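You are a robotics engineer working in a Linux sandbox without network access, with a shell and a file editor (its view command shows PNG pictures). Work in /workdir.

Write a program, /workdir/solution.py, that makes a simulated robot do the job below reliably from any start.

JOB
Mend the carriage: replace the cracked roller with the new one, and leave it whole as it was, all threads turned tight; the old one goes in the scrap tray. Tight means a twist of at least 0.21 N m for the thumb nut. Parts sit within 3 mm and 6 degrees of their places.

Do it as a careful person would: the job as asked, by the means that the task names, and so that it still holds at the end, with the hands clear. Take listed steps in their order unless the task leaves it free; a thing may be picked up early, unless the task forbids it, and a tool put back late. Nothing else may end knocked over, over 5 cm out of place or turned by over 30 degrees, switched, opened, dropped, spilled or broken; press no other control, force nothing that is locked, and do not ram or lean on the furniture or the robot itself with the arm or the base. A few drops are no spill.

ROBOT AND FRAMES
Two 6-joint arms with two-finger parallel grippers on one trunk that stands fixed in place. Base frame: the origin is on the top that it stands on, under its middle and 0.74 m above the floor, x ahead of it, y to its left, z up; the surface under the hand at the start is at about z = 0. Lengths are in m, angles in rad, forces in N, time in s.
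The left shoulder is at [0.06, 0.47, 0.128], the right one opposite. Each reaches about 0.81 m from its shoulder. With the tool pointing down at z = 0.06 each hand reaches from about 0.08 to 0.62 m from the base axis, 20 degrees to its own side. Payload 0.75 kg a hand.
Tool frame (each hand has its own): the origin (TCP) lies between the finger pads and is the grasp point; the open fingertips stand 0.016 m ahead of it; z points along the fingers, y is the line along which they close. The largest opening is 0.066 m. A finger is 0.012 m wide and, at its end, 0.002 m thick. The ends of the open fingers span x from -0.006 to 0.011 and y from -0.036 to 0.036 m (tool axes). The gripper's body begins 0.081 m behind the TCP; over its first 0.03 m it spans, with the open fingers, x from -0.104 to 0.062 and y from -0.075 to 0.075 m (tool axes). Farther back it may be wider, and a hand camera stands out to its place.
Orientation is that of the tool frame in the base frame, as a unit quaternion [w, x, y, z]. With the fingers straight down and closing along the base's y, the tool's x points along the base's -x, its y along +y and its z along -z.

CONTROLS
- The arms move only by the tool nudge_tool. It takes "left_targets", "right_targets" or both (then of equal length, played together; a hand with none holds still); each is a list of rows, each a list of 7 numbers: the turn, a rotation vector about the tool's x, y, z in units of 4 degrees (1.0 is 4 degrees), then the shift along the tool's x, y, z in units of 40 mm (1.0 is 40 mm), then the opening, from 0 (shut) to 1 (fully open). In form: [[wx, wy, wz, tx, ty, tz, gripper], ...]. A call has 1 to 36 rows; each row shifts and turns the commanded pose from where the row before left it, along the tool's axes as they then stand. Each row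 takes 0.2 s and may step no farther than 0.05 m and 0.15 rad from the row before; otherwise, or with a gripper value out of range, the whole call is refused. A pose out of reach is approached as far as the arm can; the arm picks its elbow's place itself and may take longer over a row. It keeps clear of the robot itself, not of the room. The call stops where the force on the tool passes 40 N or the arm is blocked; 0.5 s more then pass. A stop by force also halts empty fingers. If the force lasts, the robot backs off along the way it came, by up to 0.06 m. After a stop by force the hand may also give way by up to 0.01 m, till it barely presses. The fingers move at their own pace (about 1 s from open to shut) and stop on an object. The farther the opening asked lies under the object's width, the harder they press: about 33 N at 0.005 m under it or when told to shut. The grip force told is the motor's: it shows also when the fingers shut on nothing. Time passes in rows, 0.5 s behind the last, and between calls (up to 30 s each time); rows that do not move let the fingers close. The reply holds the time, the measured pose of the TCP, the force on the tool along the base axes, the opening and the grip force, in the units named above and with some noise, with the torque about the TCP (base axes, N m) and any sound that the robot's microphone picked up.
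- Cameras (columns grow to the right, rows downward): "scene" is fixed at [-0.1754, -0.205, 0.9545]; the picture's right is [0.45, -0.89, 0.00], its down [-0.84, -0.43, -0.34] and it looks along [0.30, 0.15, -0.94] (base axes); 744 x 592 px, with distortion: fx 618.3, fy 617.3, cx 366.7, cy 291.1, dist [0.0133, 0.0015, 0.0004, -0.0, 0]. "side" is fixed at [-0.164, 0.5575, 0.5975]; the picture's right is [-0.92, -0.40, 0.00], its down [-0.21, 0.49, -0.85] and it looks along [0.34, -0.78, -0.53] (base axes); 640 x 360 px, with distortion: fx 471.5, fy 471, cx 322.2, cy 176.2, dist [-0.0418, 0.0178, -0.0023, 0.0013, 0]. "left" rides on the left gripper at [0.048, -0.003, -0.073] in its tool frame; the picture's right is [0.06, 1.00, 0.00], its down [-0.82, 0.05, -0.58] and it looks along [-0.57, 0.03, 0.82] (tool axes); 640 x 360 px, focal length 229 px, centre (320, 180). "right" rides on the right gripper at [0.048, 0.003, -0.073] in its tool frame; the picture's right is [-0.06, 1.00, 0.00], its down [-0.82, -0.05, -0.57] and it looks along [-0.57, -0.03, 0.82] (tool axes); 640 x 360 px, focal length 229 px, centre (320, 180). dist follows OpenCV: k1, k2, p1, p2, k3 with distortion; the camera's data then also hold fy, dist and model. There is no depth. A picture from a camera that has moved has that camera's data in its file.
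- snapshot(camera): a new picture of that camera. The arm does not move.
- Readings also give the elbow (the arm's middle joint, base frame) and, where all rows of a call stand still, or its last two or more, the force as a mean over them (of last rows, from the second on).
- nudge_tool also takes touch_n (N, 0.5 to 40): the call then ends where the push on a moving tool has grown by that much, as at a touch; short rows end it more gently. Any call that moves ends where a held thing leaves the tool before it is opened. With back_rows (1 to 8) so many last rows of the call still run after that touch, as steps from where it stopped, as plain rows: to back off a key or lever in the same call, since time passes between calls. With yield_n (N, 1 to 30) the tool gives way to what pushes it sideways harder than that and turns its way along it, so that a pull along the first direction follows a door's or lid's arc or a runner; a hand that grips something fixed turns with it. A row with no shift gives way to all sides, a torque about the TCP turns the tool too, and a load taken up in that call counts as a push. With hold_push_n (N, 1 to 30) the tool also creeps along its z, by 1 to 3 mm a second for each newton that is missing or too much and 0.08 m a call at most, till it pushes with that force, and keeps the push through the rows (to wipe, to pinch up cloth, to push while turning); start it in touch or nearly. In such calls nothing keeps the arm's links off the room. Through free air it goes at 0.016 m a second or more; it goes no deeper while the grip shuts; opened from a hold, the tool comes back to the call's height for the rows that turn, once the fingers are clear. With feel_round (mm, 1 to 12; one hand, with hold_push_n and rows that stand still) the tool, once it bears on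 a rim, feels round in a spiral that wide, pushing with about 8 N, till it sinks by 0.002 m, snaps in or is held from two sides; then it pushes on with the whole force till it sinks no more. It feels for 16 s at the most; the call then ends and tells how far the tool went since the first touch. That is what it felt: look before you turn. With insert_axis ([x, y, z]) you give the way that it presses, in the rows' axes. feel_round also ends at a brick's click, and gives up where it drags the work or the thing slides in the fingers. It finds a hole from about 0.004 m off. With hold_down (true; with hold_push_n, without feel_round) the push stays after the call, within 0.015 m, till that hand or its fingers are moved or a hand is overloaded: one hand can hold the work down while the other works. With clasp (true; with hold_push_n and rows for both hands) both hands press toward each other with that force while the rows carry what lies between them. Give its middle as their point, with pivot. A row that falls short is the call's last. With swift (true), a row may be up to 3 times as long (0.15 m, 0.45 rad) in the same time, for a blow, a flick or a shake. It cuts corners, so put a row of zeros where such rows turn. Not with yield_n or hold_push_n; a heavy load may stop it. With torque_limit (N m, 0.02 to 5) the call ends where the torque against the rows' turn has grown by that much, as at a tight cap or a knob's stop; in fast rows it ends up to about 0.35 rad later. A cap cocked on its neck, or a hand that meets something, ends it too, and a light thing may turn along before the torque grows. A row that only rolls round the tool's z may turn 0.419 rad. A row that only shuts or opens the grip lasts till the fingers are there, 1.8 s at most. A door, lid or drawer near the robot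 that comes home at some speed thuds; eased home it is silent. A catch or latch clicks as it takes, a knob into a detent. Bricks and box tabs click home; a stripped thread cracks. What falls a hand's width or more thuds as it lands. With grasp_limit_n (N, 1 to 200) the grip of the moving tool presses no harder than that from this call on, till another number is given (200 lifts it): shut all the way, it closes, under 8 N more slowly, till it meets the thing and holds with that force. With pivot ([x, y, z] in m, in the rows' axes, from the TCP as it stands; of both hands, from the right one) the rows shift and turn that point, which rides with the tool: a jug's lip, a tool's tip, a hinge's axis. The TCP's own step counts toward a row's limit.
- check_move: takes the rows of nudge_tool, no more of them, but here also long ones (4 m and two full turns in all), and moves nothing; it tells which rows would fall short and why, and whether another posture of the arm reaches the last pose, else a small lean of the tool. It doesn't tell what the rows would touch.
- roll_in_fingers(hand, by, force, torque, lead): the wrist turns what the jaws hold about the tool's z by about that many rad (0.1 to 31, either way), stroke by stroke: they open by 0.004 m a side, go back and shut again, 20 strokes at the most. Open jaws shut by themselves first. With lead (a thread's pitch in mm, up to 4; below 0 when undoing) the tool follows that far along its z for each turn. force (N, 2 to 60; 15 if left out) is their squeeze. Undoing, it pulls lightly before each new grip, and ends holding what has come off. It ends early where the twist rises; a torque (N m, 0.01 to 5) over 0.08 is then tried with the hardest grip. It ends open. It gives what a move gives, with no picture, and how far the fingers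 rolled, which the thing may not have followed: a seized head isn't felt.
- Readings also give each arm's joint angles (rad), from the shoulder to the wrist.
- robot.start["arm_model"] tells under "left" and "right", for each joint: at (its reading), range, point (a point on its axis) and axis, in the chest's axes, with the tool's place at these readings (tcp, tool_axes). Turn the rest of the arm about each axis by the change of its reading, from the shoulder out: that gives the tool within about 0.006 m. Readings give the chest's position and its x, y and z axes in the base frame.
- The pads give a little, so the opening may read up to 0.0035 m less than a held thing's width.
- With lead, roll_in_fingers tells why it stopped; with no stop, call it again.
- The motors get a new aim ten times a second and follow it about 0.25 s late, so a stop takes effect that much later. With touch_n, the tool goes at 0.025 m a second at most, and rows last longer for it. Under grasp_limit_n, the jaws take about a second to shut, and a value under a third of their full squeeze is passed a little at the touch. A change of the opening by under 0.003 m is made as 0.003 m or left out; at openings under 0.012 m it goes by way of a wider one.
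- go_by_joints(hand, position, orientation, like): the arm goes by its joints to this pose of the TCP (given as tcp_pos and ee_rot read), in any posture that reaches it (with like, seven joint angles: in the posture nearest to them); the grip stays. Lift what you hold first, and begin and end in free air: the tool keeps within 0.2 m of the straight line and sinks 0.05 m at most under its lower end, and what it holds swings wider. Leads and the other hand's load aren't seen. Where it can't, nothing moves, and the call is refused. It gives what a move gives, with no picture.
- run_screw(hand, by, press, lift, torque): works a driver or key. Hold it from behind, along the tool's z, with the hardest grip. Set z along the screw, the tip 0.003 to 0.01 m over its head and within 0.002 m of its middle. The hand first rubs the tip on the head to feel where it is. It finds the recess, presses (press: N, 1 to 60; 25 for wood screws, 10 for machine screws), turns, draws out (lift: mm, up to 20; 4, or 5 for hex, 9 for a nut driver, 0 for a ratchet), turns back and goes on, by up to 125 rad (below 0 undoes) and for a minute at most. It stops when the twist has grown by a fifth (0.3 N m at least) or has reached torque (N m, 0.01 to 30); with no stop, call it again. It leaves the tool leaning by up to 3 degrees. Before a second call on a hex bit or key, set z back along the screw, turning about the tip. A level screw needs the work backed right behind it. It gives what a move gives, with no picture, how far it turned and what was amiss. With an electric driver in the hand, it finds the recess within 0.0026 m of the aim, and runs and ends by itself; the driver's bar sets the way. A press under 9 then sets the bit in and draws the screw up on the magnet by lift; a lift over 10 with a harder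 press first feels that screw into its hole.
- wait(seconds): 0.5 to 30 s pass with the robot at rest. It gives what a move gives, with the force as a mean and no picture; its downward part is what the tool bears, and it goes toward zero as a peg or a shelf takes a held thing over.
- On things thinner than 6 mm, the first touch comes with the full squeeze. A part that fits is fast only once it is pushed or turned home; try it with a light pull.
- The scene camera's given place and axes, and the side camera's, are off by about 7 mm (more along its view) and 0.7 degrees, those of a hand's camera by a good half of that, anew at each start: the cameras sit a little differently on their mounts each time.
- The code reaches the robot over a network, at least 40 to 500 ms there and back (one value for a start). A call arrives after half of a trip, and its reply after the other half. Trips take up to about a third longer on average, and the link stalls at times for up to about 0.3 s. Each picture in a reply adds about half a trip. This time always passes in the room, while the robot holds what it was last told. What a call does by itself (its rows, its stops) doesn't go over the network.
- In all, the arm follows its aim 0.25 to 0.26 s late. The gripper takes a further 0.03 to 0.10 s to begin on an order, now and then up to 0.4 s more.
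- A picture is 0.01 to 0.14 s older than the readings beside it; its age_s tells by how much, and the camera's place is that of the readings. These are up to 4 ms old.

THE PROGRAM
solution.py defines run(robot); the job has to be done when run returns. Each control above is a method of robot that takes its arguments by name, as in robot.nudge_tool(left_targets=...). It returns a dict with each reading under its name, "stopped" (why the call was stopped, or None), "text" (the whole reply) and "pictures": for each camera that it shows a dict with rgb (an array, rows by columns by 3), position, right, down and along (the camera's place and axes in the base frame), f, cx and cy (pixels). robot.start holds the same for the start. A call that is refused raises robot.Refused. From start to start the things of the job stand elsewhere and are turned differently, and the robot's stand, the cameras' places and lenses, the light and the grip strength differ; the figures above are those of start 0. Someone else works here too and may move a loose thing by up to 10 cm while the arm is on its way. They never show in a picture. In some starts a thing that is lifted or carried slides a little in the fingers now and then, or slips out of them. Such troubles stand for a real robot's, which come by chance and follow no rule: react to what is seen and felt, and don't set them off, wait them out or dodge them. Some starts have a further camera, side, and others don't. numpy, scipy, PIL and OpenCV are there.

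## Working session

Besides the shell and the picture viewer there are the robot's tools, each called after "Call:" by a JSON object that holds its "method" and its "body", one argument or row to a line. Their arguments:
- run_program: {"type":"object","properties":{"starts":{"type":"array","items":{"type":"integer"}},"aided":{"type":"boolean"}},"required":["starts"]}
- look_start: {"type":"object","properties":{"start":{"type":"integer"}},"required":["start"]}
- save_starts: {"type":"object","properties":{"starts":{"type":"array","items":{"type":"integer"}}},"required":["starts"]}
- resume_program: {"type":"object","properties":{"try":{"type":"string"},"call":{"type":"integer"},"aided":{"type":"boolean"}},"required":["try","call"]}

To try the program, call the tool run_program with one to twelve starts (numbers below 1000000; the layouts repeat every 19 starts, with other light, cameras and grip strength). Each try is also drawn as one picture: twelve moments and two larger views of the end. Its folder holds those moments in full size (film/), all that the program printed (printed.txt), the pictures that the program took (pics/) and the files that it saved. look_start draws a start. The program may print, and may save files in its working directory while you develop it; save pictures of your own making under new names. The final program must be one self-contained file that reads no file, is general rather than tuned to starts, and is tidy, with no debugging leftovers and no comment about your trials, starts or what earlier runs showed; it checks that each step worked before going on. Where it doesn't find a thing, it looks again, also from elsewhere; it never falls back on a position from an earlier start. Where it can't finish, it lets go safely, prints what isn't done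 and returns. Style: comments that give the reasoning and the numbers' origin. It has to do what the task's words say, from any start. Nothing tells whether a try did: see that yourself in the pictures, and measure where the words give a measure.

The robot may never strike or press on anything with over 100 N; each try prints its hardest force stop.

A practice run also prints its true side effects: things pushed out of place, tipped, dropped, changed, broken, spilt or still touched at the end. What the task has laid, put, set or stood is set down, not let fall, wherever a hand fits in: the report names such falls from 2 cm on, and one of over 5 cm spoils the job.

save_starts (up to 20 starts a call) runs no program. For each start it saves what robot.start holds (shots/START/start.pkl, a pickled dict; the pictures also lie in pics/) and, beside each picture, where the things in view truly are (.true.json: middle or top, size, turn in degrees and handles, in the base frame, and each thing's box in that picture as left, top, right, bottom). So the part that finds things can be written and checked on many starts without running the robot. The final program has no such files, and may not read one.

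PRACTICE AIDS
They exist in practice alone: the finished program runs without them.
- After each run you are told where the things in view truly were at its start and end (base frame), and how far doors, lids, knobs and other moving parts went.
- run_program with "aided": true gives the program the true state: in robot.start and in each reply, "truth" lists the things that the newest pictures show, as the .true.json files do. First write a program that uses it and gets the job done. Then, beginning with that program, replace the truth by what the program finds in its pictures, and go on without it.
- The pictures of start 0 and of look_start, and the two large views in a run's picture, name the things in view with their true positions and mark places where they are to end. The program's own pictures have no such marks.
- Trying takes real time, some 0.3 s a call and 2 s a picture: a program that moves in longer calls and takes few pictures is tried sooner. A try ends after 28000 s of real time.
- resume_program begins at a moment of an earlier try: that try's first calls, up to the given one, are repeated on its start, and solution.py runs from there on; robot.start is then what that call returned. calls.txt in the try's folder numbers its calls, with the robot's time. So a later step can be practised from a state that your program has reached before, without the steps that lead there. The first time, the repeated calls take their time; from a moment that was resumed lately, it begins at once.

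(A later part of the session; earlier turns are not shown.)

```bash
cd /workdir; ls; ls src dev; wc -l src/*; cat src/0* 2>/dev/null; cat src/10_geometry.py src/20_picture.py
```

```text
__pycache__
dev
mont.py
pics
runs
shots
solution.py
src
start0
view
dev:
V.pkl
V2.pkl
ba1.py
build.sh
collect.py
devtools.py
exp1.py
exp2.py
exp3.py
fake.py
fake_extra.py
fing.pkl
fing1.py
fric1.py
fric2.py
fric3.py
init0.py
jig1.py
kin1.py
mont.py
mounts.pkl
plan1.py
plan2.py
rep.py
shape1.py
shape2.py
t1.py
vis0.py
vis1.py

src:
10_geometry.py
20_picture.py
30_shapes.py
35_plan.py
40_arm.py
50_bench.py
70_job.py
   72 src/10_geometry.py
   98 src/20_picture.py
  281 src/30_shapes.py
   41 src/35_plan.py
  231 src/40_arm.py
  165 src/50_bench.py
  341 src/70_job.py
 1229 total
import cv2
import numpy as np
from scipy.linalg import block_diag
from scipy.ndimage import gaussian_filter1d, uniform_filter1d
from scipy.spatial.transform import Rotation

MM = 0.001
DEG = np.pi / 180


# ---------------------------------------------------------------- rigid poses (4 x 4 matrices)

def pose(rotation=np.eye(3), position=(0, 0, 0)):
    matrix = np.eye(4)
    matrix[:3, :3] = rotation
    matrix[:3, 3] = position
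    return matrix


def inverse(matrix):
    return pose(matrix[:3, :3].T, -matrix[:3, :3].T @ matrix[:3, 3])


def apply(matrix, points):
    return np.asarray(points) @ matrix[:3, :3].T + matrix[:3, 3]


def twist(vector):
    """The pose for a rotation vector followed by a shift."""
    return pose(Rotation.from_rotvec(vector[:3]).as_matrix(), vector[3:6])


def untwist(matrix):
    return np.r_[Rotation.from_matrix(matrix[:3, :3]).as_rotvec(), matrix[:3, 3]]


def upright(x=0.0, y=0.0, z=0.0, yaw=0.0):
    return twist([0, 0, yaw, x, y, z])


def raised(matrix, height):
    return upright(z=height) @ matrix


def pointing_down(x, y, z, yaw):
    """A tool pose with the fingers straight down; at yaw 0 they close along y."""
    return upright(x, y, z, yaw) @ np.diag([-1.0, 1, -1, 1])


def yaw_of(matrix):
    """The turn about the vertical, of an upright part or of a tool that points down."""
    return np.arctan2(-matrix[0, 1], matrix[1, 1])


def tilt_of(matrix):
    return np.arccos(min(1.0, abs(matrix[2, 2])))


def wrapped(angle, period=2 * np.pi):
    return (angle + period / 2) % period - period / 2


def nearest_rotation(matrix):
    left, _, right = np.linalg.svd(matrix)
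    return left @ right


def derivative(function, at, step=1e-5):
    value = function(at)
    return np.column_stack([(function(at + step * unit) - value) / step for unit in np.eye(len(at))])


# ---------------------------------------------------------------- pictures

class Picture:
    """One picture, with its colours taken relative to the green top.

    Logarithms of colour ratios don't change with shade, and subtracting the top's own ratios
    removes the camera's colour cast. `red` is log(R/G), `blue` is log(B/G), `light` is log(G).
    """

    def __init__(self, data):
        self.rgb = np.asarray(data["rgb"], np.float32)
        self.focal = np.array([data["f"], data.get("fy", data["f"])])
        self.centre = np.array([data["cx"], data["cy"]]) - 0.5
        self.distortion = data.get("dist")
        axes = np.column_stack([data["right"], data["down"], data["along"]])
        self.given_pose = pose(nearest_rotation(axes), data["position"])

        logs = np.log(cv2.GaussianBlur(self.rgb, (0, 0), 0.8) + 5)
        red, blue, light = logs[..., 0] - logs[..., 1], logs[..., 2] - logs[..., 1], logs[..., 1]
        greenish = (red < -0.05) & (red + blue < -0.15) & (light > np.percentile(light, 90) - 0.9)
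        if not greenish.any():
            greenish = light > 0
        self.red, self.blue, self.light = (c - np.median(c[greenish]) for c in (red, blue, light))
        self.hidden = np.zeros_like(self.light)
        self._maps = {}

    def shows(self, stuff):
        """A map from 0 to 1 of how much each pixel looks like that stuff."""
        if stuff not in self._maps:
            self._maps[stuff] = COLOURS[stuff](self).astype(np.float32)
        return self._maps[stuff]

    def pixels(self, points):
        """Where points, given in the camera's frame, show."""
        xy = points[..., :2] / np.maximum(points[..., 2:], 1e-3)
        if self.distortion is not None:
            k1, k2, p1, p2, k3 = self.distortion
            x, y = xy[..., :1], xy[..., 1:]
            r2 = np.minimum(x * x + y * y, 1.0)
            xy = xy * (1 + r2 * (k1 + r2 * (k2 + r2 * k3))) + np.concatenate(
                [2 * p1 * x * y + p2 * (r2 + 2 * x * x), 2 * p2 * x * y + p1 * (r2 + 2 * y * y)], -1)
        return xy * self.focal + self.centre

    def covers(self, pixels, margin=4):
        size = np.array(self.rgb.shape[1::-1])
        return ((pixels > margin) & (pixels < size - 1 - margin)).all(-1)


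def ramp(values, low, high):
    return np.clip((values - low) / (high - low), 0, 1)


# Measured (red, blue) relative to the top: jig (0.12, 0.31), brass (0.43, -0.6), roller
# (0.67, -0.3), cracked roller (0.37, 0.0), bare metal and paper (0.23, 0.11), rubber and the
# fingers (0.2, 0.2) at a third of the top's brightness, tray (0.9, 0.15). Glare draws each of
# them toward the paper's, so brass and orange are told apart by their direction from there.
COLOURS = {
    "top": lambda p: np.exp(-(p.red ** 2 + p.blue ** 2) / (2 * 0.09 ** 2)),
    "jig": lambda p: ramp(p.blue, 0.12, 0.24) * ramp(p.blue - p.red, 0.02, 0.12),
    "brass": lambda p: ramp(-p.blue, 0.0, 0.15) * ramp(p.red, 0.05, 0.15) * ramp(p.blue + 1.7 * p.red, 0.5, 0.4),
    "orange": lambda p: (ramp(p.red, 0.38, 0.5) * ramp(p.blue + 0.2 * p.red, 0.14, 0.06)
                         * ramp(p.blue + 2 * p.red, 0.57, 0.7)),
    "brown": lambda p: ramp(p.red, 0.24, 0.32) * ramp(p.red, 0.55, 0.45) * ramp(abs(p.blue), 0.2, 0.12),
    "tray": lambda p: ramp(p.red, 0.45, 0.6) * ramp(p.blue, -0.05, 0.05),
    "pale": lambda p: (np.exp(-((p.red - 0.23) ** 2 + (p.blue - 0.12) ** 2) / (2 * 0.1 ** 2))
                       * ramp(p.light, -0.9, -0.5)),
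    "dark": lambda p: ramp(p.light, -0.45, -0.8) * (1 - p.shows("top")),
}


def sample(image, pixels):
    flat = pixels.astype(np.float32).reshape(len(pixels), -1, 2)
    values = cv2.remap(image, flat[..., 0], flat[..., 1], cv2.INTER_LINEAR,
                       borderMode=cv2.BORDER_REPLICATE)
    return values.reshape(pixels.shape[:-1] + image.shape[2:])


def find_edges(picture, pixels, normals, reach, side=None):
    """Looks along each normal for an edge; returns its offset in pixels and whether there is one.

    `side` is a map that is +1 behind the edge and -1 before it. It picks the edge, though only
    within 3 pixels, as strong colours bleed; the steepest change next to that gives its place.
    """
    steps = np.arange(-reach - 4, reach + 4.01, 0.5)
    probes = pixels[:, None] + normals[:, None] * steps[:, None]
    slope = np.linalg.norm(gaussian_filter1d(sample(picture.rgb, probes), 1.6, axis=1, order=1), axis=2)
    weight = (abs(steps) <= reach) * 1.0
    if side is not None:
        smooth = uniform_filter1d(sample(side, probes), 5, axis=1)
        drop = np.pad(smooth[:, :-10] - smooth[:, 10:], ((0, 0), (5, 5))) * weight
        away = steps - steps[drop.argmax(1)][:, None]
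        weight = np.maximum(1 - (away / 3.6) ** 2, 0) * (drop.max(1) > 0.7)[:, None]
    peaks = (slope >= np.roll(slope, 1, 1)) & (slope >= np.roll(slope, -1, 1)) & (slope > 1.2)
    strength = (slope * weight * peaks)[:, 1:-1]
    best = strength.argmax(1) + 1
    before, peak, after = (slope[np.arange(len(best)), best + k] for k in (-1, 0, 1))
    offset = steps[best] + 0.25 * (before - after) / np.minimum(before - 2 * peak + after, -1e-6)
    return offset, strength.max(1) > 0
```

```bash
cd /workdir; cat src/30_shapes.py src/35_plan.py
```

```text
# ---------------------------------------------------------------- shapes and their edges
# An edge is an array of rows (x, y, z, dx, dy, dz): points with the direction in which the edge
# runs there, anticlockwise round its shape as the camera sees it.

def segment(start, end, count, span=(0.05, 0.95)):
    start, end = np.asarray(start, float), np.asarray(end, float)
    direction = (end - start) / np.linalg.norm(end - start)
    return np.c_[start + (end - start) * np.linspace(*span, count)[:, None], np.tile(direction, (count, 1))]


def circle(radius, z, count=48):
    turn = np.arange(count) * 2 * np.pi / count
    cos, sin = np.cos(turn), np.sin(turn)
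    return np.c_[radius * cos, radius * sin, np.full(count, z), -sin, cos, 0 * turn]


def prism_outline(corners, foot, top, eye, spacing=4 * MM):
    """The outline of a low prism: the foot of the sides that face the eye, the top of the rest."""
    sides = []
    for start, end in zip(np.asarray(corners, float), np.roll(corners, -1, axis=0)):
        run = end - start
        z = foot if (eye[:2] - start) @ (run[1], -run[0]) > 0 else top
        sides.append(segment((*start, z), (*end, z), int(np.linalg.norm(run) / spacing) + 2))
    return np.vstack(sides)


def rectangle(half_x, half_y):
    return [(-half_x, -half_y), (half_x, -half_y), (half_x, half_y), (-half_x, half_y)]


def moved(matrix, edge):
    return np.c_[apply(matrix, edge[:, :3]), edge[:, 3:] @ matrix[:3, :3].T]


class Solid:
    """A cylinder (size = radius) or a box (size = two half widths) on its frame's z axis."""

    def __init__(self, size, foot, top):
        self.size, self.foot, self.top = size, foot, top

    def beside(self, points):
        """How far points lie outside its footprint; below zero within."""
        if np.isscalar(self.size):
            return np.hypot(points[..., 0], points[..., 1]) - self.size
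        past = abs(points[..., :2]) - self.size
        return np.linalg.norm(np.maximum(past, 0), axis=-1) + np.minimum(past.max(-1), 0)

    def hides(self, points, eye, margin):
        ray = eye - points
        ray = np.where(abs(ray) < 1e-9, 1e-9, ray)
        ends = [np.array([self.foot - points[:, 2], self.top - points[:, 2]]) / ray[:, 2]]
        if np.isscalar(self.size):
            a, b = (ray[:, :2] ** 2).sum(1), (points[:, :2] * ray[:, :2]).sum(1)
            c = (points[:, :2] ** 2).sum(1) - (self.size + margin) ** 2
            root = np.sqrt(np.maximum(b * b - a * c, 0))
            ends.append(np.array([-b - root, -b + root]) / a)
        else:
            for axis, half in enumerate(np.add(self.size, margin)):
                ends.append(np.array([-half - points[:, axis], half - points[:, axis]]) / ray[:, axis])
        ends = np.sort(ends, axis=1)
        return np.maximum(ends[:, 0].max(0), 0.005) < np.minimum(ends[:, 1].min(0), 1)


class Shape:
    """Solids of one colour, with the frame in the middle of their foot.

    Seen from above, the colour fills at least `share` of a band as wide as `band` inside the
    outline. `period` is the turn after which the shape looks the same (0 for a round one).
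    """

    def __init__(self, solids, colour, share, band, period=np.pi):
        self.solids, self.colour, self.share, self.band, self.period = solids, colour, share, band, period
        self.height = max(solid.top for solid in solids)
        self.extent = max(np.linalg.norm(solid.size) for solid in solids)

    def beside(self, points):
        return np.min([solid.beside(points) for solid in self.solids], axis=0)

    def foot_points(self):
        return np.vstack([circle(solid.size, 0, 12) if np.isscalar(solid.size) else
                          prism_outline(rectangle(*solid.size), 0, 0, np.zeros(3), 15 * MM)
                          for solid in self.solids])[:, :3]

    def bands(self, points):
        """Which points lie just within its outline, and which just around it.

        Seen aslant, a thing reaches past its outline by up to half its height.
        """
        outside = self.beside(points)
        past = outside - self.height / 2
        return (outside < 0) & (outside > -self.band), (past > 2 * MM) & (past < 8 * MM)

    def clearance(self, points):
        return np.min([np.maximum(solid.beside(points), points[..., 2] - solid.top)
                       for solid in self.solids], axis=0)


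class Ring(Shape):
    """A roller, buffer or nut."""

    def __init__(self, radius, height, bore, colour, band):
        super().__init__([Solid(radius, 0, height)], colour, 0.6, band, period=0)
        self.radius, self.bore = radius, bore

    def edges(self, eye):
        """Its outline against what lies behind it, and the edges within that."""
        foot, top = circle(self.radius, 0), circle(self.radius, self.height)
        facing = (foot[:, :2] @ eye[:2] / self.radius - self.radius) / np.linalg.norm(eye - (0, 0, self.height))
        return (np.vstack([foot[facing > 0], top[facing <= 0]]),
                np.vstack([top[facing > 0.15], circle(self.bore, self.height, 16)]))


class Deck(Shape):
    """The plate with the cup in its middle and a hole for each stud."""

    radius, plate, half, bore = 29 * MM, 7.2 * MM, (23.9 * MM, 86.9 * MM), 3.6 * MM

    def __init__(self):
        super().__init__([Solid(self.half, 0, self.plate), Solid(self.radius, 0, 16 * MM)], "pale", 0.6, 15 * MM)

    def edges(self, eye):
        outline = prism_outline(rectangle(*self.half), 0, self.plate, eye)
        clear = ~self.solids[1].hides(outline[:, :3], eye, 2 * MM)
        return outline[clear], circle(self.radius, self.height)


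class Leaflet(Shape):
    """The leaflet stands like a tent. Its frame lies in the middle of its front foot."""

    half_width, ridge_x, ridge_z = 0.21, 0.097, 0.265

    def __init__(self):
        super().__init__([Solid((0, self.half_width), 0, 0)], "pale", 0.7, 20 * MM)

    def beside(self, points):
        return Solid((self.ridge_x, self.half_width), 0, 0).beside(points[..., :2] - (self.ridge_x, 0))

    def bands(self, points):
        return [band & (points[..., 0] < self.band) for band in super().bands(points)]

    def clearance(self, points):
        slope = np.arctan2(self.ridge_z, self.ridge_x)
        off_face = abs(points[..., 0] - self.ridge_x) * np.sin(slope) + (points[..., 2] - self.ridge_z) * np.cos(slope)
        return np.max([off_face, abs(points[..., 1]) - self.half_width, points[..., 2] - self.ridge_z], axis=0)


# Sizes and places in the jig's frame (origin on the top under the carriage's middle, y along
# the carriage), measured by fitting these very edges to many close pictures at once.
NUT = Ring(13.9 * MM, 16 * MM, 3.2 * MM, "brass", 10 * MM)
BUFFER = Ring(18.9 * MM, 14 * MM, 3.6 * MM, "dark", 14 * MM)
ROLLER = Ring(15 * MM, 16 * MM, 4.2 * MM, "orange", 5 * MM)
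OLD_ROLLER = Ring(15 * MM, 16 * MM, 4.2 * MM, "brown", 5 * MM)
DECK, LEAFLET = Deck(), Leaflet()
TRAY = Shape([Solid((50 * MM, 65 * MM), 0, 26 * MM)], "tray", 0.8, 20 * MM)
TRAY_FLOOR = 4 * MM
MAST = Shape([Solid(47 * MM, 0, 45 * MM), Solid(18 * MM, 0, 1.0)], "dark", 1, 0, period=0)
JIG_HALF, JIG_TOP, TAB_HALF, TAB_END = (50.2 * MM, 100.2 * MM), 5.5 * MM, 12.2 * MM, 122.2 * MM
JIG = Shape([Solid(JIG_HALF, 0, JIG_TOP), Solid((TAB_HALF, TAB_END), 0, JIG_TOP)], "jig", 0.6, 12 * MM)
CHASSIS_HALF, CHASSIS_BEVEL = (32.4 * MM, 82.7 * MM), 17.2 * MM
POCKET = Solid((40 * MM, 90 * MM), 7 * MM, 16 * MM)
STUD_Y, STUD_TOP, PIN_TOP = 70 * MM, 64 * MM, 35 * MM
PINS = [(x * MM, y * MM) for x in (-24, 24) for y in (-40, 40)]
CHASSIS = Shape([Solid(POCKET.size, 0, 18 * MM), Solid((39 * MM, 55 * MM), 0, PIN_TOP)], "pale", 1, 0)
STUD = Ring(3 * MM, STUD_TOP, 0, "pale", 0)
ROLLER_SEAT, DECK_SEAT, BUFFER_SEAT, NUT_SEAT = 18 * MM, 36 * MM, 43 * MM, 57 * MM


def jig_outline(eye):
    (x, y), t, end = JIG_HALF, TAB_HALF, TAB_END
    half = [(x, -y), (x, y), (t, y), (t, end), (-t, end), (-t, y)]
    outline = prism_outline(half + [(-a, -b) for a, b in half], 0, JIG_TOP, eye)
    outline[(abs(outline[:, 1]) > y + 1e-4) & (outline[:, 2] > 0), 2] = 3.6 * MM  # the tabs are thinner
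    return outline[~POCKET.hides(outline[:, :3], eye, 0)]


# Corners of one finger in the tool's frame, with y counted from its pad: its shoulder, the two
# corners of its tip, its heel, and the rim of its window. Measured like the parts.
FINGER = {name: np.array(corner) * MM for name, corner in {
    "shoulder": (16.46, 21.12, -27.65), "tip": (7.95, 0.58, 16.53), "far tip": (-2.02, 0.18, 15.49),
    "heel": (-25.1, 6.59, -47.93), "w1": (6.74, 6.1, -32.02), "w2": (9.13, 7.03, -43.62),
    "w3": (23.04, 7.99, -58.29), "w4": (23.14, 7.66, -56.43), "w5": (13.96, 8.04, -56.37)}.items()}
FINGER_EDGES = [("shoulder", "tip", 24, (0.04, 0.96)), ("tip", "far tip", 6, (0.15, 0.85)),
                ("far tip", "heel", 24, (0.04, 0.96)), ("w1", "w2", 8, (0.15, 0.85)),
                ("w2", "w3", 8, (0.1, 0.6)), ("w4", "w5", 8, (0.35, 0.85))]
TIP_AHEAD, TIP_MIDDLE, WIDE_OPEN = 16 * MM, 3 * MM, 66 * MM


def hand_points(opening):
    """Points on the outside of the fingers, their carriers and the gripper's body."""
    finger = np.vstack([segment(FINGER[a], FINGER[b], 5, (0, 1))[:, :3]
                        for a, b in (("tip", "shoulder"), ("far tip", "heel"))]
                       + [np.array([(20, 42, -30), (-20, 42, -30)]) * MM]) + (0, opening / 2, 0)
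    body = prism_outline(np.add(rectangle(83 * MM, 75 * MM), (-21 * MM, 0)), -81 * MM, -81 * MM, np.zeros(3), 0.015)
    return np.vstack([finger, finger * (1, -1, 1), body[:, :3]])


def finger_edges(opening):
    one = np.vstack([segment(FINGER[a], FINGER[b], count, span) for a, b, count, span in FINGER_EDGES])
    one[:, 1] += opening / 2
    return np.vstack([one, one * (1, -1, 1, -1, 1, -1)])


def finger_shadow(picture, tool_to_camera, opening):
    """The part of a hand camera's picture that the fingers may cover."""
    corners = np.array([FINGER["heel"], FINGER["far tip"], FINGER["tip"], FINGER["tip"] + (0, 2 * MM, 0),
                        FINGER["shoulder"], (0.018, 0.08, -0.027), (-0.03, 0.08, -0.06), (-0.03, 0.006, -0.06)])
    mask = np.zeros(picture.rgb.shape[:2], np.uint8)
    for sign in (1, -1):
        points = (corners + (0, opening / 2, 0)) * (1, sign, 1)
        cv2.fillPoly(mask, [np.round(picture.pixels(apply(tool_to_camera, points))).astype(np.int32)], 1)
    return cv2.dilate(mask, np.ones((7, 7), np.uint8)).astype(np.float32)


# ---------------------------------------------------------------- fitting edges to a picture

def project_edge(picture, to_camera, edge):
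    """The pixels of an edge's points, and the normals there that point out of the shape."""
    pixels = picture.pixels(apply(to_camera, edge[:, :3]))
    along = picture.pixels(apply(to_camera, edge[:, :3] + 1e-4 * edge[:, 3:])) - pixels
    along /= np.linalg.norm(along, axis=-1, keepdims=True) + 1e-12
    return pixels, np.c_[-along[:, 1], along[:, 0]]


class Fit:
    """Finds the unknowns `state` that lay a model's edges on those of a picture.

    frames(state) gives the poses of the model's bodies in the camera's frame; edges(state, reach)
    gives the edges in view as (body's index, edge, side map or None). `spread` is the covariance
    of the unknowns beforehand. Edges are sought within ever smaller reaches, and those that lie
    far off count little, so a partly hidden or shiny outline does no harm.
    """

    EDGE_NOISE = 0.7  # pixels; the scatter is 0.25, but neighbouring points err alike

    def __init__(self, picture, frames, edges, spread, reaches, start=None):
        prior = np.linalg.inv(spread)
        self.state = np.zeros(len(spread)) if start is None else np.array(start, float)
        self.spread = spread
        for reach in reaches:
            self.count, self.share = 0, 0.0
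            matches, expected, poses = [np.zeros((0, 8))], 0, frames(self.state)
            for body, edge, side in edges(self.state, reach):
                pixels, normals = project_edge(picture, poses[body], edge)
                shown = picture.covers(pixels)
                if shown.any():
                    edge, pixels, normals = edge[shown], pixels[shown], normals[shown]
                    offset, found = find_edges(picture, pixels, normals, reach, side)
                    matches.append(np.c_[np.full(len(edge), body), edge[:, :3],
                                         pixels + normals * offset[:, None], normals][found])
                    expected += len(edge)
            bodies, points, self.seen, normals = np.split(np.vstack(matches), [1, 4, 6], axis=1)
            if len(points) < 6:
                return

            def misfit(state):
                own = np.array(frames(state))[bodies[:, 0].astype(int)]
                local = np.einsum("nij,nj->ni", own[:, :3, :3], points) + own[:, :3, 3]
                return ((picture.pixels(local) - self.seen) * normals).sum(1)

            slope = derivative(misfit, self.state)
            for scale in np.geomspace(reach / 2, reach / 5, 5):
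                error = misfit(self.state)
                weighted = slope.T / (1 + (error / scale) ** 2) / self.EDGE_NOISE ** 2
                self.spread = np.linalg.inv(weighted @ slope + prior)
                self.state = self.state - self.spread @ (weighted @ error + prior @ self.state)
            self.close = abs(misfit(self.state)) < 0.8
            self.count, self.share = self.close.sum(), self.close.sum() / expected


def best_start(picture, to_camera, edge, side, candidates, width):
    """Of many states, the one whose edge has most of `side` within and least of it without."""
    pixels, normals = project_edge(picture, to_camera(candidates[len(candidates) // 2]), edge)
    pixels = np.array([picture.pixels(apply(to_camera(state), edge[:, :3])) for state in candidates])
    drop = sample(side, pixels - width * normals) - sample(side, pixels + width * normals)
    return candidates[(drop * picture.covers(pixels)).sum(1).argmax()]


def grid(*axes):
    return np.stack(np.meshgrid(*axes, indexing="ij"), -1).reshape(-1, len(axes))


# ---------------------------------------------------------------- finding things from afar

class Plan:
    """A picture redrawn as seen from straight above: a square of a level plane round `centre`."""

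    def __init__(self, picture, camera, centre, half, z, cell=2 * MM):
        steps = np.arange(-half, half + cell / 2, cell)
        self.picture, self.cell = picture, cell
        self.points = grid(centre[0] + steps, centre[1] + steps, [z]).reshape(len(steps), -1, 3)
        local = apply(inverse(camera), self.points)
        self.pixels = picture.pixels(local)
        # Far off the axis the distortion's formula folds back into the picture.
        ahead = np.linalg.norm(local[..., :2], axis=-1) < 1.7 * local[..., 2]
        self.seen = ahead & picture.covers(self.pixels) & (sample(picture.hidden, self.pixels) < 0.1)

    def shows(self, stuff):
        return sample(self.picture.shows(stuff), self.pixels) * self.seen

    def mean(self, values, mask):
        """The mean under a mask round each cell; it fades where over 40 % of the mask is unseen."""
        kernel = (mask / mask.sum()).astype(np.float32)
        total, seen = (cv2.filter2D(image.astype(np.float32), -1, kernel, borderType=cv2.BORDER_CONSTANT)
                       for image in (values, self.seen))
        return total / np.maximum(seen, 0.6)

    def find(self, shape, allowed=True, yaws=None):
        """The best place for a shape, with a score from 0 to 1: its colour within, the top around."""
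        colour, top = self.shows(shape.colour), self.shows("top")
        count = int((shape.extent + 25 * MM) / self.cell)
        steps = np.arange(-count, count + 1) * self.cell
        offsets = grid(steps, steps, [0]).reshape(len(steps), -1, 3)
        if yaws is None:
            yaws = np.arange(-90, 90, 4) * DEG if shape.period else [0]
        best, place = 0.0, None
        for yaw in yaws:
            within, around = shape.bands(apply(upright(yaw=-yaw), offsets))
            contrast = self.mean(colour, within) - self.mean(colour, around)
            score = np.maximum(contrast, 0) * self.mean(top, around) * (1 - self.mean(top, within)) * allowed
            if score.max() > best:
                best, place = score.max(), upright(*self.points.reshape(-1, 3)[score.argmax(), :2], 0, yaw)
        return place, best / shape.share
```

```bash
cd /workdir; cat src/40_arm.py src/50_bench.py
```

```text
# ---------------------------------------------------------------- one arm

# The hand cameras' stated places in the tool's frame.
STATED_MOUNT = {"left": twist([*np.radians([-28.06, -26.49, 83.65]), 0.0476, -0.0029, -0.0735]),
                "right": twist([*np.radians([-26.86, -28.56, 90.25]), 0.0476, 0.0029, -0.0735])}
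JOINTS = [0, 1, 3, 4, 5, 6]  # the third of the seven readings is no joint on this arm
WAIST, SHOULDER, ELBOW, FOREARM, WRIST, ROLL = range(6)
# A joint rests until its command is this far from it (rad; measured by reversing small steps).
FRICTION = np.array([4.5, 11, 7.5, 2.5, 3, 4.5]) * 1e-3
# What the joint offsets don't explain of the true pose: 0.15 degrees and 0.5 mm, as measured.
LOCAL_SPREAD = np.diag(np.r_[[0.15 * DEG] * 3, [0.5 * MM] * 3] ** 2)


class Arm:
    """Moves one hand to true poses in the jig's frame.

    The readings are off by up to 6 degrees, mostly through a fixed offset in each joint. The
    state holds these six offsets, the jig's place in the base frame (x, y, z, yaw) and a small
    local remainder (six numbers). Every picture of the jig improves it, as in a Kalman filter.
    """

    def __init__(self, robot, side):
        self.robot, self.side, self.sign = robot, side, 1 if side == "left" else -1
        model, chest = robot.start["arm_model"][side], np.array(robot.start["chest position"])
        self.model_angles = np.array(model["at"])[JOINTS]
        self.limits = np.array(model["range"])[JOINTS]
        self.points = np.array(model["point"])[JOINTS] + chest
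        self.axes = np.array(model["axis"])[JOINTS]
        self.axes /= np.linalg.norm(self.axes, axis=1, keepdims=True)
        self.model_tool = pose(nearest_rotation(np.transpose(model["tool_axes"])), model["tcp"] + chest)
        self.mount = STATED_MOUNT[side]
        self.state = np.zeros(16)
        self.spread = np.diag(np.r_[np.array([2, 0.6, 1, 3, 3, 2]) * DEG, 18 * MM, 18 * MM, 3 * MM, 1.5 * DEG,
                                    np.zeros(6)] ** 2)
        self.spread[10:, 10:] = LOCAL_SPREAD
        self.grip, self.load = WIDE_OPEN, None
        self.angles = self.model_angles
        self.take_reply(robot.start, lost_aim=True)

    # ---- kinematics

    def forward(self, angles):
        turns = Rotation.from_rotvec(self.axes * (angles - self.model_angles)[:, None]).as_matrix()
        result = np.eye(4)
        for turn, point in zip(turns, self.points):
            result = result @ pose(turn, point - turn @ point)
        return result @ self.model_tool

    def true_pose(self, angles, state=None):
        state = self.state if state is None else state
        return inverse(upright(*state[6:10])) @ self.forward(angles + state[:6]) @ twist(state[10:])

    @staticmethod
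    def solve(kinematics, target, angles):
        """Newton's method for the joint angles; None where the pose is out of reach."""
        for _ in range(30):
            def error(at):
                return untwist(inverse(target) @ kinematics(at))
            if abs(error(angles)).max() < 1e-6:
                return angles
            step = np.linalg.lstsq(derivative(error, angles), error(angles), rcond=1e-3)[0]
            angles = angles - step * min(1, 0.5 / abs(step).max())
        return None

    def angles_for(self, target):
        """Joint angles with the elbow up that give a true pose, or None."""
        toward = apply(upright(*self.state[6:10]), target[:3, 3]) - self.points[WAIST]
        waist = -self.sign * np.arctan2(toward[1], toward[0])
        roll = wrapped(waist + self.sign * (yaw_of(target) + self.state[9]))
        angles = self.solve(self.true_pose, target, np.array([waist, 0.2, 1.6, 0, 1.35, roll]))
        # The margin leaves room for corrections and keeps the elbow from being stretched.
        margin = np.array([0.2, 0.1, 0.3, 0.2, 0.1, 0.2])
        if angles is None or (angles < self.limits[:, 0] + margin).any() \
                or (angles > self.limits[:, 1] - margin).any():
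            return None
        return angles

    @property
    def tool(self):
        return self.true_pose(self.angles)

    @property
    def camera(self):
        return self.tool @ self.mount

    # ---- readings

    def take_reading(self, read_pose, guess):
        before = self.angles
        angles = self.solve(self.forward, read_pose, guess)
        self.angles = guess if angles is None else angles
        # The local remainder belongs to one posture and fades as the joints turn.
        keep = np.exp(-np.linalg.norm(self.angles - before) / 0.4)
        self.state[10:] *= keep
        self.spread[10:] *= keep
        self.spread[:, 10:] *= keep
        self.spread[10:, 10:] += (1 - keep ** 2) * LOCAL_SPREAD
        return self.angles - before

    def take_reply(self, reply, lost_aim=False):
        """lost_aim: the call stopped or steered by itself, and the command is now about here."""
        w, x, y, z = reply[self.side + "_ee_rot"]
        read_pose = pose(Rotation.from_quat([x, y, z, w]).as_matrix(), reply[self.side + "_tcp_pos"])
        change = self.take_reading(read_pose, np.array(reply[self.side + "_joint angles"])[JOINTS])
        self.opening = reply[self.side + "_opening"]
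        self.force = np.array(reply[self.side + "_contact_force"])
        self.torque = np.array(reply[self.side + "_torque"])
        if lost_aim:
            self.aim, self.slack = self.angles.copy(), np.zeros(6)
        return change

    def snapshot(self):
        picture = Picture(self.robot.snapshot(camera=self.side)["pictures"][self.side])
        change = self.take_reading(picture.given_pose @ inverse(STATED_MOUNT[self.side]), self.angles)
        self.slack = np.clip(self.slack - change, -FRICTION, FRICTION)
        picture.hidden = finger_shadow(picture, inverse(self.mount), self.opening)
        return picture

    def calibrate_mount(self, picture):
        """Finds where the camera truly sits from the outline of the open fingers."""
        def to_camera(state):
            return inverse(twist(state) @ STATED_MOUNT[self.side])

        # The fingers are the darkest third of the picture's lower half.
        side = 2 * ramp(picture.light - np.percentile(picture.light[200:], 30), 0.55, 0.2) - 1
        edge = finger_edges(WIDE_OPEN)
        shifts = grid([0], [0], [0], np.linspace(-12, 12, 13), np.linspace(-8, 8, 13), np.linspace(-12, 12, 13))
        start = best_start(picture, to_camera, edge, side, shifts * MM, 4)
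        spread = np.diag(np.r_[[0.2 * DEG] * 3, [5 * MM] * 3] ** 2)
        fit = Fit(picture, lambda state: [to_camera(state)], lambda *_: [(0, edge, side)], spread, (12, 6, 3, 2), start)
        if fit.share > 0.45:
            self.mount = inverse(to_camera(fit.state))
            picture.hidden = finger_shadow(picture, inverse(self.mount), self.opening)
        return fit.share > 0.45

    # ---- moves

    def play(self, path, **options):
        """Sends the joints along a path of angles, each with the lead that its friction needs."""
        rows, aim, slack, angles = [], self.aim, self.slack, self.angles
        for goal in path:
            turning = abs(goal - angles) > 1e-3
            lead = np.where(turning, np.sign(goal - angles) * FRICTION, slack)
            new_aim = aim + np.where(turning, goal - angles, 0) + lead - slack
            step = untwist(inverse(self.forward(aim)) @ self.forward(new_aim))
            rows.append([*step[:3] / (4 * DEG), *step[3:] / 0.04, self.grip / WIDE_OPEN])
            aim, slack, angles = new_aim, lead, np.where(turning, goal, angles)
        reply = self.robot.nudge_tool(**{self.side + "_targets": np.array(rows).tolist()}, **options)
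        steered = bool(reply["stopped"]) or "hold_push_n" in options
        change = self.take_reply(reply, lost_aim=steered)
        if not steered:
            left_over = np.clip(self.slack + (aim - self.aim) - change, -FRICTION, FRICTION)
            self.slack = np.where((abs(change) > 3e-3) & (change * slack > 0), slack, left_over)
            self.aim = aim
        return reply

    def line(self, start, angles, target, step):
        """Poses along a straight line, at most `step` and 0.1 rad apart, without the start."""
        turn = untwist(inverse(start) @ target)[:3]
        # Turn the way that the last joint can go, which may be the long way round.
        goal = self.angles_for(target)
        if goal is not None and abs(self.sign * np.diff((goal - angles)[[ROLL, WAIST]])[0] - turn[2]) > np.pi:
            turn *= 1 - 2 * np.pi / np.linalg.norm(turn)
        shift = target[:3, 3] - start[:3, 3]
        count = int(max(np.linalg.norm(shift) / step, np.linalg.norm(turn) / 0.1)) + 1
        return [upright(*shift * share) @ start @ twist(np.r_[turn * share, 0, 0, 0])
                for share in np.arange(1, count + 1) / count]

    def move(self, *targets, step=25 * MM, **options):
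        """Straight lines through true poses; `step` is the length of a row (0.2 s)."""
        path, here = [self.angles], self.tool
        for target in targets:
            for between in self.line(here, path[-1], target, step):
                path.append(self.solve(self.true_pose, between, path[-1]))
                if path[-1] is None:
                    raise Trouble(f"the {self.side} arm cannot reach {np.round(target[:3, 3], 3)}")
            here = target
        # Short last rows let the joints creep up to the goal and not swing past it.
        path = path[1:-1] + [path[-2] + (path[-1] - path[-2]) * share for share in (0.6, 0.9, 1)]
        for first in range(0, len(path), 36):
            reply = self.play(path[first:first + 36], **options)
            if reply["stopped"]:
                break
        return reply

    def roll(self, turn, rate=0.4, **options):
        """Turns the last joint alone; above zero is anticlockwise as seen from above."""
        count = int(abs(turn) / rate) + 1
        rows = [[0, 0, -turn / count / (4 * DEG), 0, 0, 0, self.grip / WIDE_OPEN]] * count
        reply = self.robot.nudge_tool(**{self.side + "_targets": rows}, **options)
        self.aim[ROLL] += self.sign * turn
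        self.slack[ROLL] = np.sign(self.sign * turn) * FRICTION[ROLL]
        self.take_reply(reply, lost_aim=bool(reply["stopped"]))
        return reply

    def settle(self, target, point=(0, 0, 0), within=0.5 * MM, height_within=1.0 * MM, yaw_within=2 * DEG):
        """Brings a point that rides with the tool to where the target pose has it.

        The big joints stick and then jump by a millimetre or two, so the last bit is done with
        the wrist's joints, which have a short lever, and the shoulder, which mostly lifts.
        """
        def error(angles):
            tool = self.true_pose(angles)
            turn = untwist(pose(target[:3, :3] @ tool[:3, :3].T))[:3]
            return np.r_[turn, apply(target, point) - apply(tool, point)]

        for _ in range(8):
            off = error(self.angles)
            level, high, turned = np.hypot(*off[3:5]), abs(off[5]) > height_within, abs(off[2]) > yaw_within
            if level > 3 * MM or np.hypot(*off[:2]) > 1.2 * DEG:
                joints, wanted = list(range(6)), list(range(6))
            elif level > within or high or turned:
                joints = [FOREARM, WRIST] + [SHOULDER] * int(high) + [ROLL] * int(turned)
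                wanted = [3, 4] + [5] * int(high) + [2] * int(turned)
            else:
                return True
            goal = self.angles.copy()
            goal[joints] -= np.linalg.solve(derivative(error, goal)[np.ix_(wanted, joints)], off[wanted])
            count = int(max(np.linalg.norm(off[3:]) / (10 * MM), np.linalg.norm(off[:3]) / 0.05)) + 1
            self.play(np.linspace(self.angles, goal, count + 1)[[*range(1, count + 1), -1]])
        return False

    def set_grip(self, opening, **options):
        self.grip = opening
        return self.play([self.angles] * 2, **options)


class Trouble(Exception):
    """A step that could not be done."""


# ---------------------------------------------------------------- the things on the bench

class Thing:
    """`pose` is in the jig's frame, or in the tool's while `holder` has it; None while it is lost.

    A part of the carriage also has a `seat` there, and the height `post` of its stud or pin.
    """

    def __init__(self, name, shape, pose=None, seat=None, post=None):
        self.name, self.shape, self.seat, self.post = name, shape, seat, post
        self.pose, self.holder, self.seated = seat if pose is None else pose, None, seat is not None

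    def where(self):
        return self.holder.tool @ self.pose if self.holder else self.pose


class Bench:
    """Keeps track of the things and measures them, and the hands, in the pictures."""

    def __init__(self, robot):
        self.robot = robot
        sides = {1: "left", -1: "right"}
        self.nuts = {s: Thing(f"{side} thumb nut", NUT, None, upright(0, s * STUD_Y, NUT_SEAT), STUD_TOP)
                     for s, side in sides.items()}
        self.buffers = {s: Thing(f"{side} buffer", BUFFER, None, upright(0, s * STUD_Y, BUFFER_SEAT), STUD_TOP)
                        for s, side in sides.items()}
        self.deck = Thing("deck", DECK, None, upright(0, 0, DECK_SEAT), STUD_TOP)
        self.rollers = [Thing("roller", ROLLER, None, upright(x, y, ROLLER_SEAT), PIN_TOP) for x, y in PINS]
        self.new_roller = Thing("new roller", ROLLER)
        self.tray, self.leaflet, self.mast = Thing("scrap tray", TRAY), Thing("leaflet", LEAFLET), Thing("mast", MAST)
        self.parts = [*self.nuts.values(), *self.buffers.values(), self.deck, *self.rollers, self.new_roller]
        self.fixed = [Thing("jig", JIG, upright()), Thing("chassis", CHASSIS, upright()), self.leaflet, self.mast,
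                      *(Thing("stud", STUD, upright(0, s * STUD_Y)) for s in sides)]
        self.chassis = upright()  # it has a little play in the jig

    def standing(self, but=()):
        return [thing for thing in self.parts + self.fixed + [self.tray]
                if thing.pose is not None and not thing.holder and thing not in but]

    @staticmethod
    def clearance(points, things):
        """The least distance of points (jig frame) from those things."""
        return min([thing.shape.clearance(apply(inverse(thing.pose), points)).min() for thing in things] + [1.0])

    # ---- the scene camera

    def find_jig(self):
        """The jig's pose in the base frame, or None.

        The scene camera's stated place is off by up to 3 cm on the top, but for all things alike,
        so it is taken relative to the jig as it shows.
        """
        picture = Picture(self.robot.snapshot(camera="scene")["pictures"]["scene"])
        jig, score = Plan(picture, picture.given_pose, (0.25, 0), 0.4, JIG_TOP, 4 * MM).find(JIG)
        if score < 0.3:
            return None
        near = Plan(picture, picture.given_pose, jig[:2, 3], 0.16, JIG_TOP, 1.5 * MM)
        jig, _ = near.find(JIG, yaws=yaw_of(jig) + np.arange(-4, 4.1, 0.5) * DEG)
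        self.scene_camera, self.scene = inverse(jig) @ picture.given_pose, picture
        self.mast.pose = inverse(jig)
        return jig

    def look_from_afar(self):
        self.scene = Picture(self.robot.snapshot(camera="scene")["pictures"]["scene"])

    def find_leaflet(self):
        plan = Plan(self.scene, self.scene_camera, (0.1, 0), 0.5, 0, 4 * MM)
        # Farther than 0.3 m it is out of the way, and there the wall behind the top looks like it.
        place, score = plan.find(LEAFLET, plan.points[..., 0] < 0.3, np.arange(-45, 46, 3) * DEG)
        self.leaflet.pose = place if score > 0.2 else None

    def spot(self, thing, picture, camera, centre=(0, 0), within=0.5):
        """Looks for a thing that lies on the top; returns its rough pose or None."""
        cell = 2 * MM if thing.shape.extent < 0.05 else 3 * MM
        plan = Plan(picture, camera, centre, within + thing.shape.extent + 0.02, thing.shape.height / 2, cell)
        allowed = np.linalg.norm(plan.points[..., :2] - centre, axis=-1) < within
        for other in self.standing(but=[thing]):
            if other.seated or other in self.fixed or other.shape is thing.shape:
                allowed &= other.shape.beside(apply(inverse(other.pose), plan.points)) > 0
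        place, score = plan.find(thing.shape, allowed)
        self.score = score
        return place if score > 0.35 else None

    # ---- the hand cameras

    def in_view(self, picture, camera, edge, own=None, margin=2 * MM):
        """The points of an edge (jig frame) that neither the fingers nor another part hide."""
        pixels = picture.pixels(apply(inverse(camera), edge[:, :3]))
        shown = sample(picture.hidden, pixels) < 0.1
        for part in self.parts:
            if part is not own and part.pose is not None:
                to_part = inverse(part.where())
                for solid in part.shape.solids:
                    shown &= ~solid.hides(apply(to_part, edge[:, :3]), apply(to_part, camera[:3, 3]), margin)
        return shown

    def look(self, arm):
        """Takes a picture and corrects the arm's true pose by the jig, if enough of it shows."""
        picture = arm.snapshot()
        picture.placed = self.place_camera(arm, picture)
        return picture

    def place_camera(self, arm, picture):
        """The unknowns are the change of the arm's state and the chassis' place (x, y, yaw)."""
        def camera(change):
            return arm.true_pose(arm.angles, arm.state + change[:16]) @ arm.mount

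        def chassis(change):
            return self.chassis @ upright(change[16], change[17], 0, change[18])

        def frames(change):
            to_camera = inverse(camera(change))
            return to_camera, to_camera @ chassis(change)

        side = (picture.shows("jig") - picture.shows("top")) * (1 - picture.hidden)

        def edges(change, reach):
            now = camera(change)
            outline = jig_outline(now[:3, 3])
            found = [(0, outline[self.in_view(picture, now, outline)], side)]
            if reach <= 3:  # close enough not to mistake one edge for its neighbour
                rim = prism_outline(rectangle(*CHASSIS_HALF), CHASSIS_BEVEL, CHASSIS_BEVEL, now[:3, 3])
                found.append((1, rim[self.in_view(picture, now, rim)], None))
                for roller in self.rollers:
                    if roller.seated:
                        rim = moved(roller.seat, circle(ROLLER.radius, ROLLER.height))
                        found.append((1, rim[self.in_view(picture, now, rim, roller)], None))
            return [item for item in found if len(item[1])]

        start, reaches = np.zeros(19), (8, 4, 3, 3, 2)
        if arm.spread[WRIST, WRIST] > (1.9 * DEG) ** 2:
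            # The first picture: try out the offsets that shift, turn and scale the view most.
            tries = grid(*[np.linspace(-14, 14, 19) * DEG] * 2, np.array([-4, 0, 4]) * DEG, [-0.012, 0, 0.012])
            candidates = np.zeros((len(tries), 19))
            candidates[:, [FOREARM, WRIST, ROLL, 8]] = tries
            outline = jig_outline(arm.camera[:3, 3])
            start = best_start(picture, lambda change: frames(change)[0], outline, side, candidates, 4)
            reaches = (14, 10, 6, 4, 3, 3, 2)
        spread = block_diag(arm.spread, np.diag(np.square([0.4 * MM, 0.4 * MM, 0.25 * DEG])))
        fit = Fit(picture, frames, edges, spread, reaches, start)
        picture.fit = fit
        if fit.count < 50 or fit.share < 0.6:
            return False
        arm.state, arm.spread, self.chassis = arm.state + fit.state[:16], fit.spread[:16, :16], chassis(fit.state)
        return True

    def measure(self, arm, picture, part, guess, spread, on_top=False, reaches=(4, 3, 2)):
        """Fits a part's pose (jig frame) near a guess; `spread` is (turns, shifts) in its frame.

        on_top: the green top lies behind it, which tells its outline from any other edge.
        """
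        camera = arm.camera
        side = (1 - 2 * picture.shows("top")) * (1 - picture.hidden) if on_top else None

        def edges(change, reach):
            now = guess @ twist(change)
            outline, inner = part.shape.edges(apply(inverse(now), camera[:3, 3]))
            found = [(outline, side)] + [(inner, None)] * (reach <= 3)
            found = [(edge[self.in_view(picture, camera, moved(now, edge), part, 0.5 * MM)], by) for edge, by in found]
            return [(0, edge, by) for edge, by in found if len(edge)]

        fit = Fit(picture, lambda change: [inverse(camera) @ guess @ twist(change)], edges,
                  np.diag(np.square(spread)), (12, 8, 5, 3, 2) if on_top else reaches)
        fit.pose = guess @ twist(fit.state)
        return fit
```

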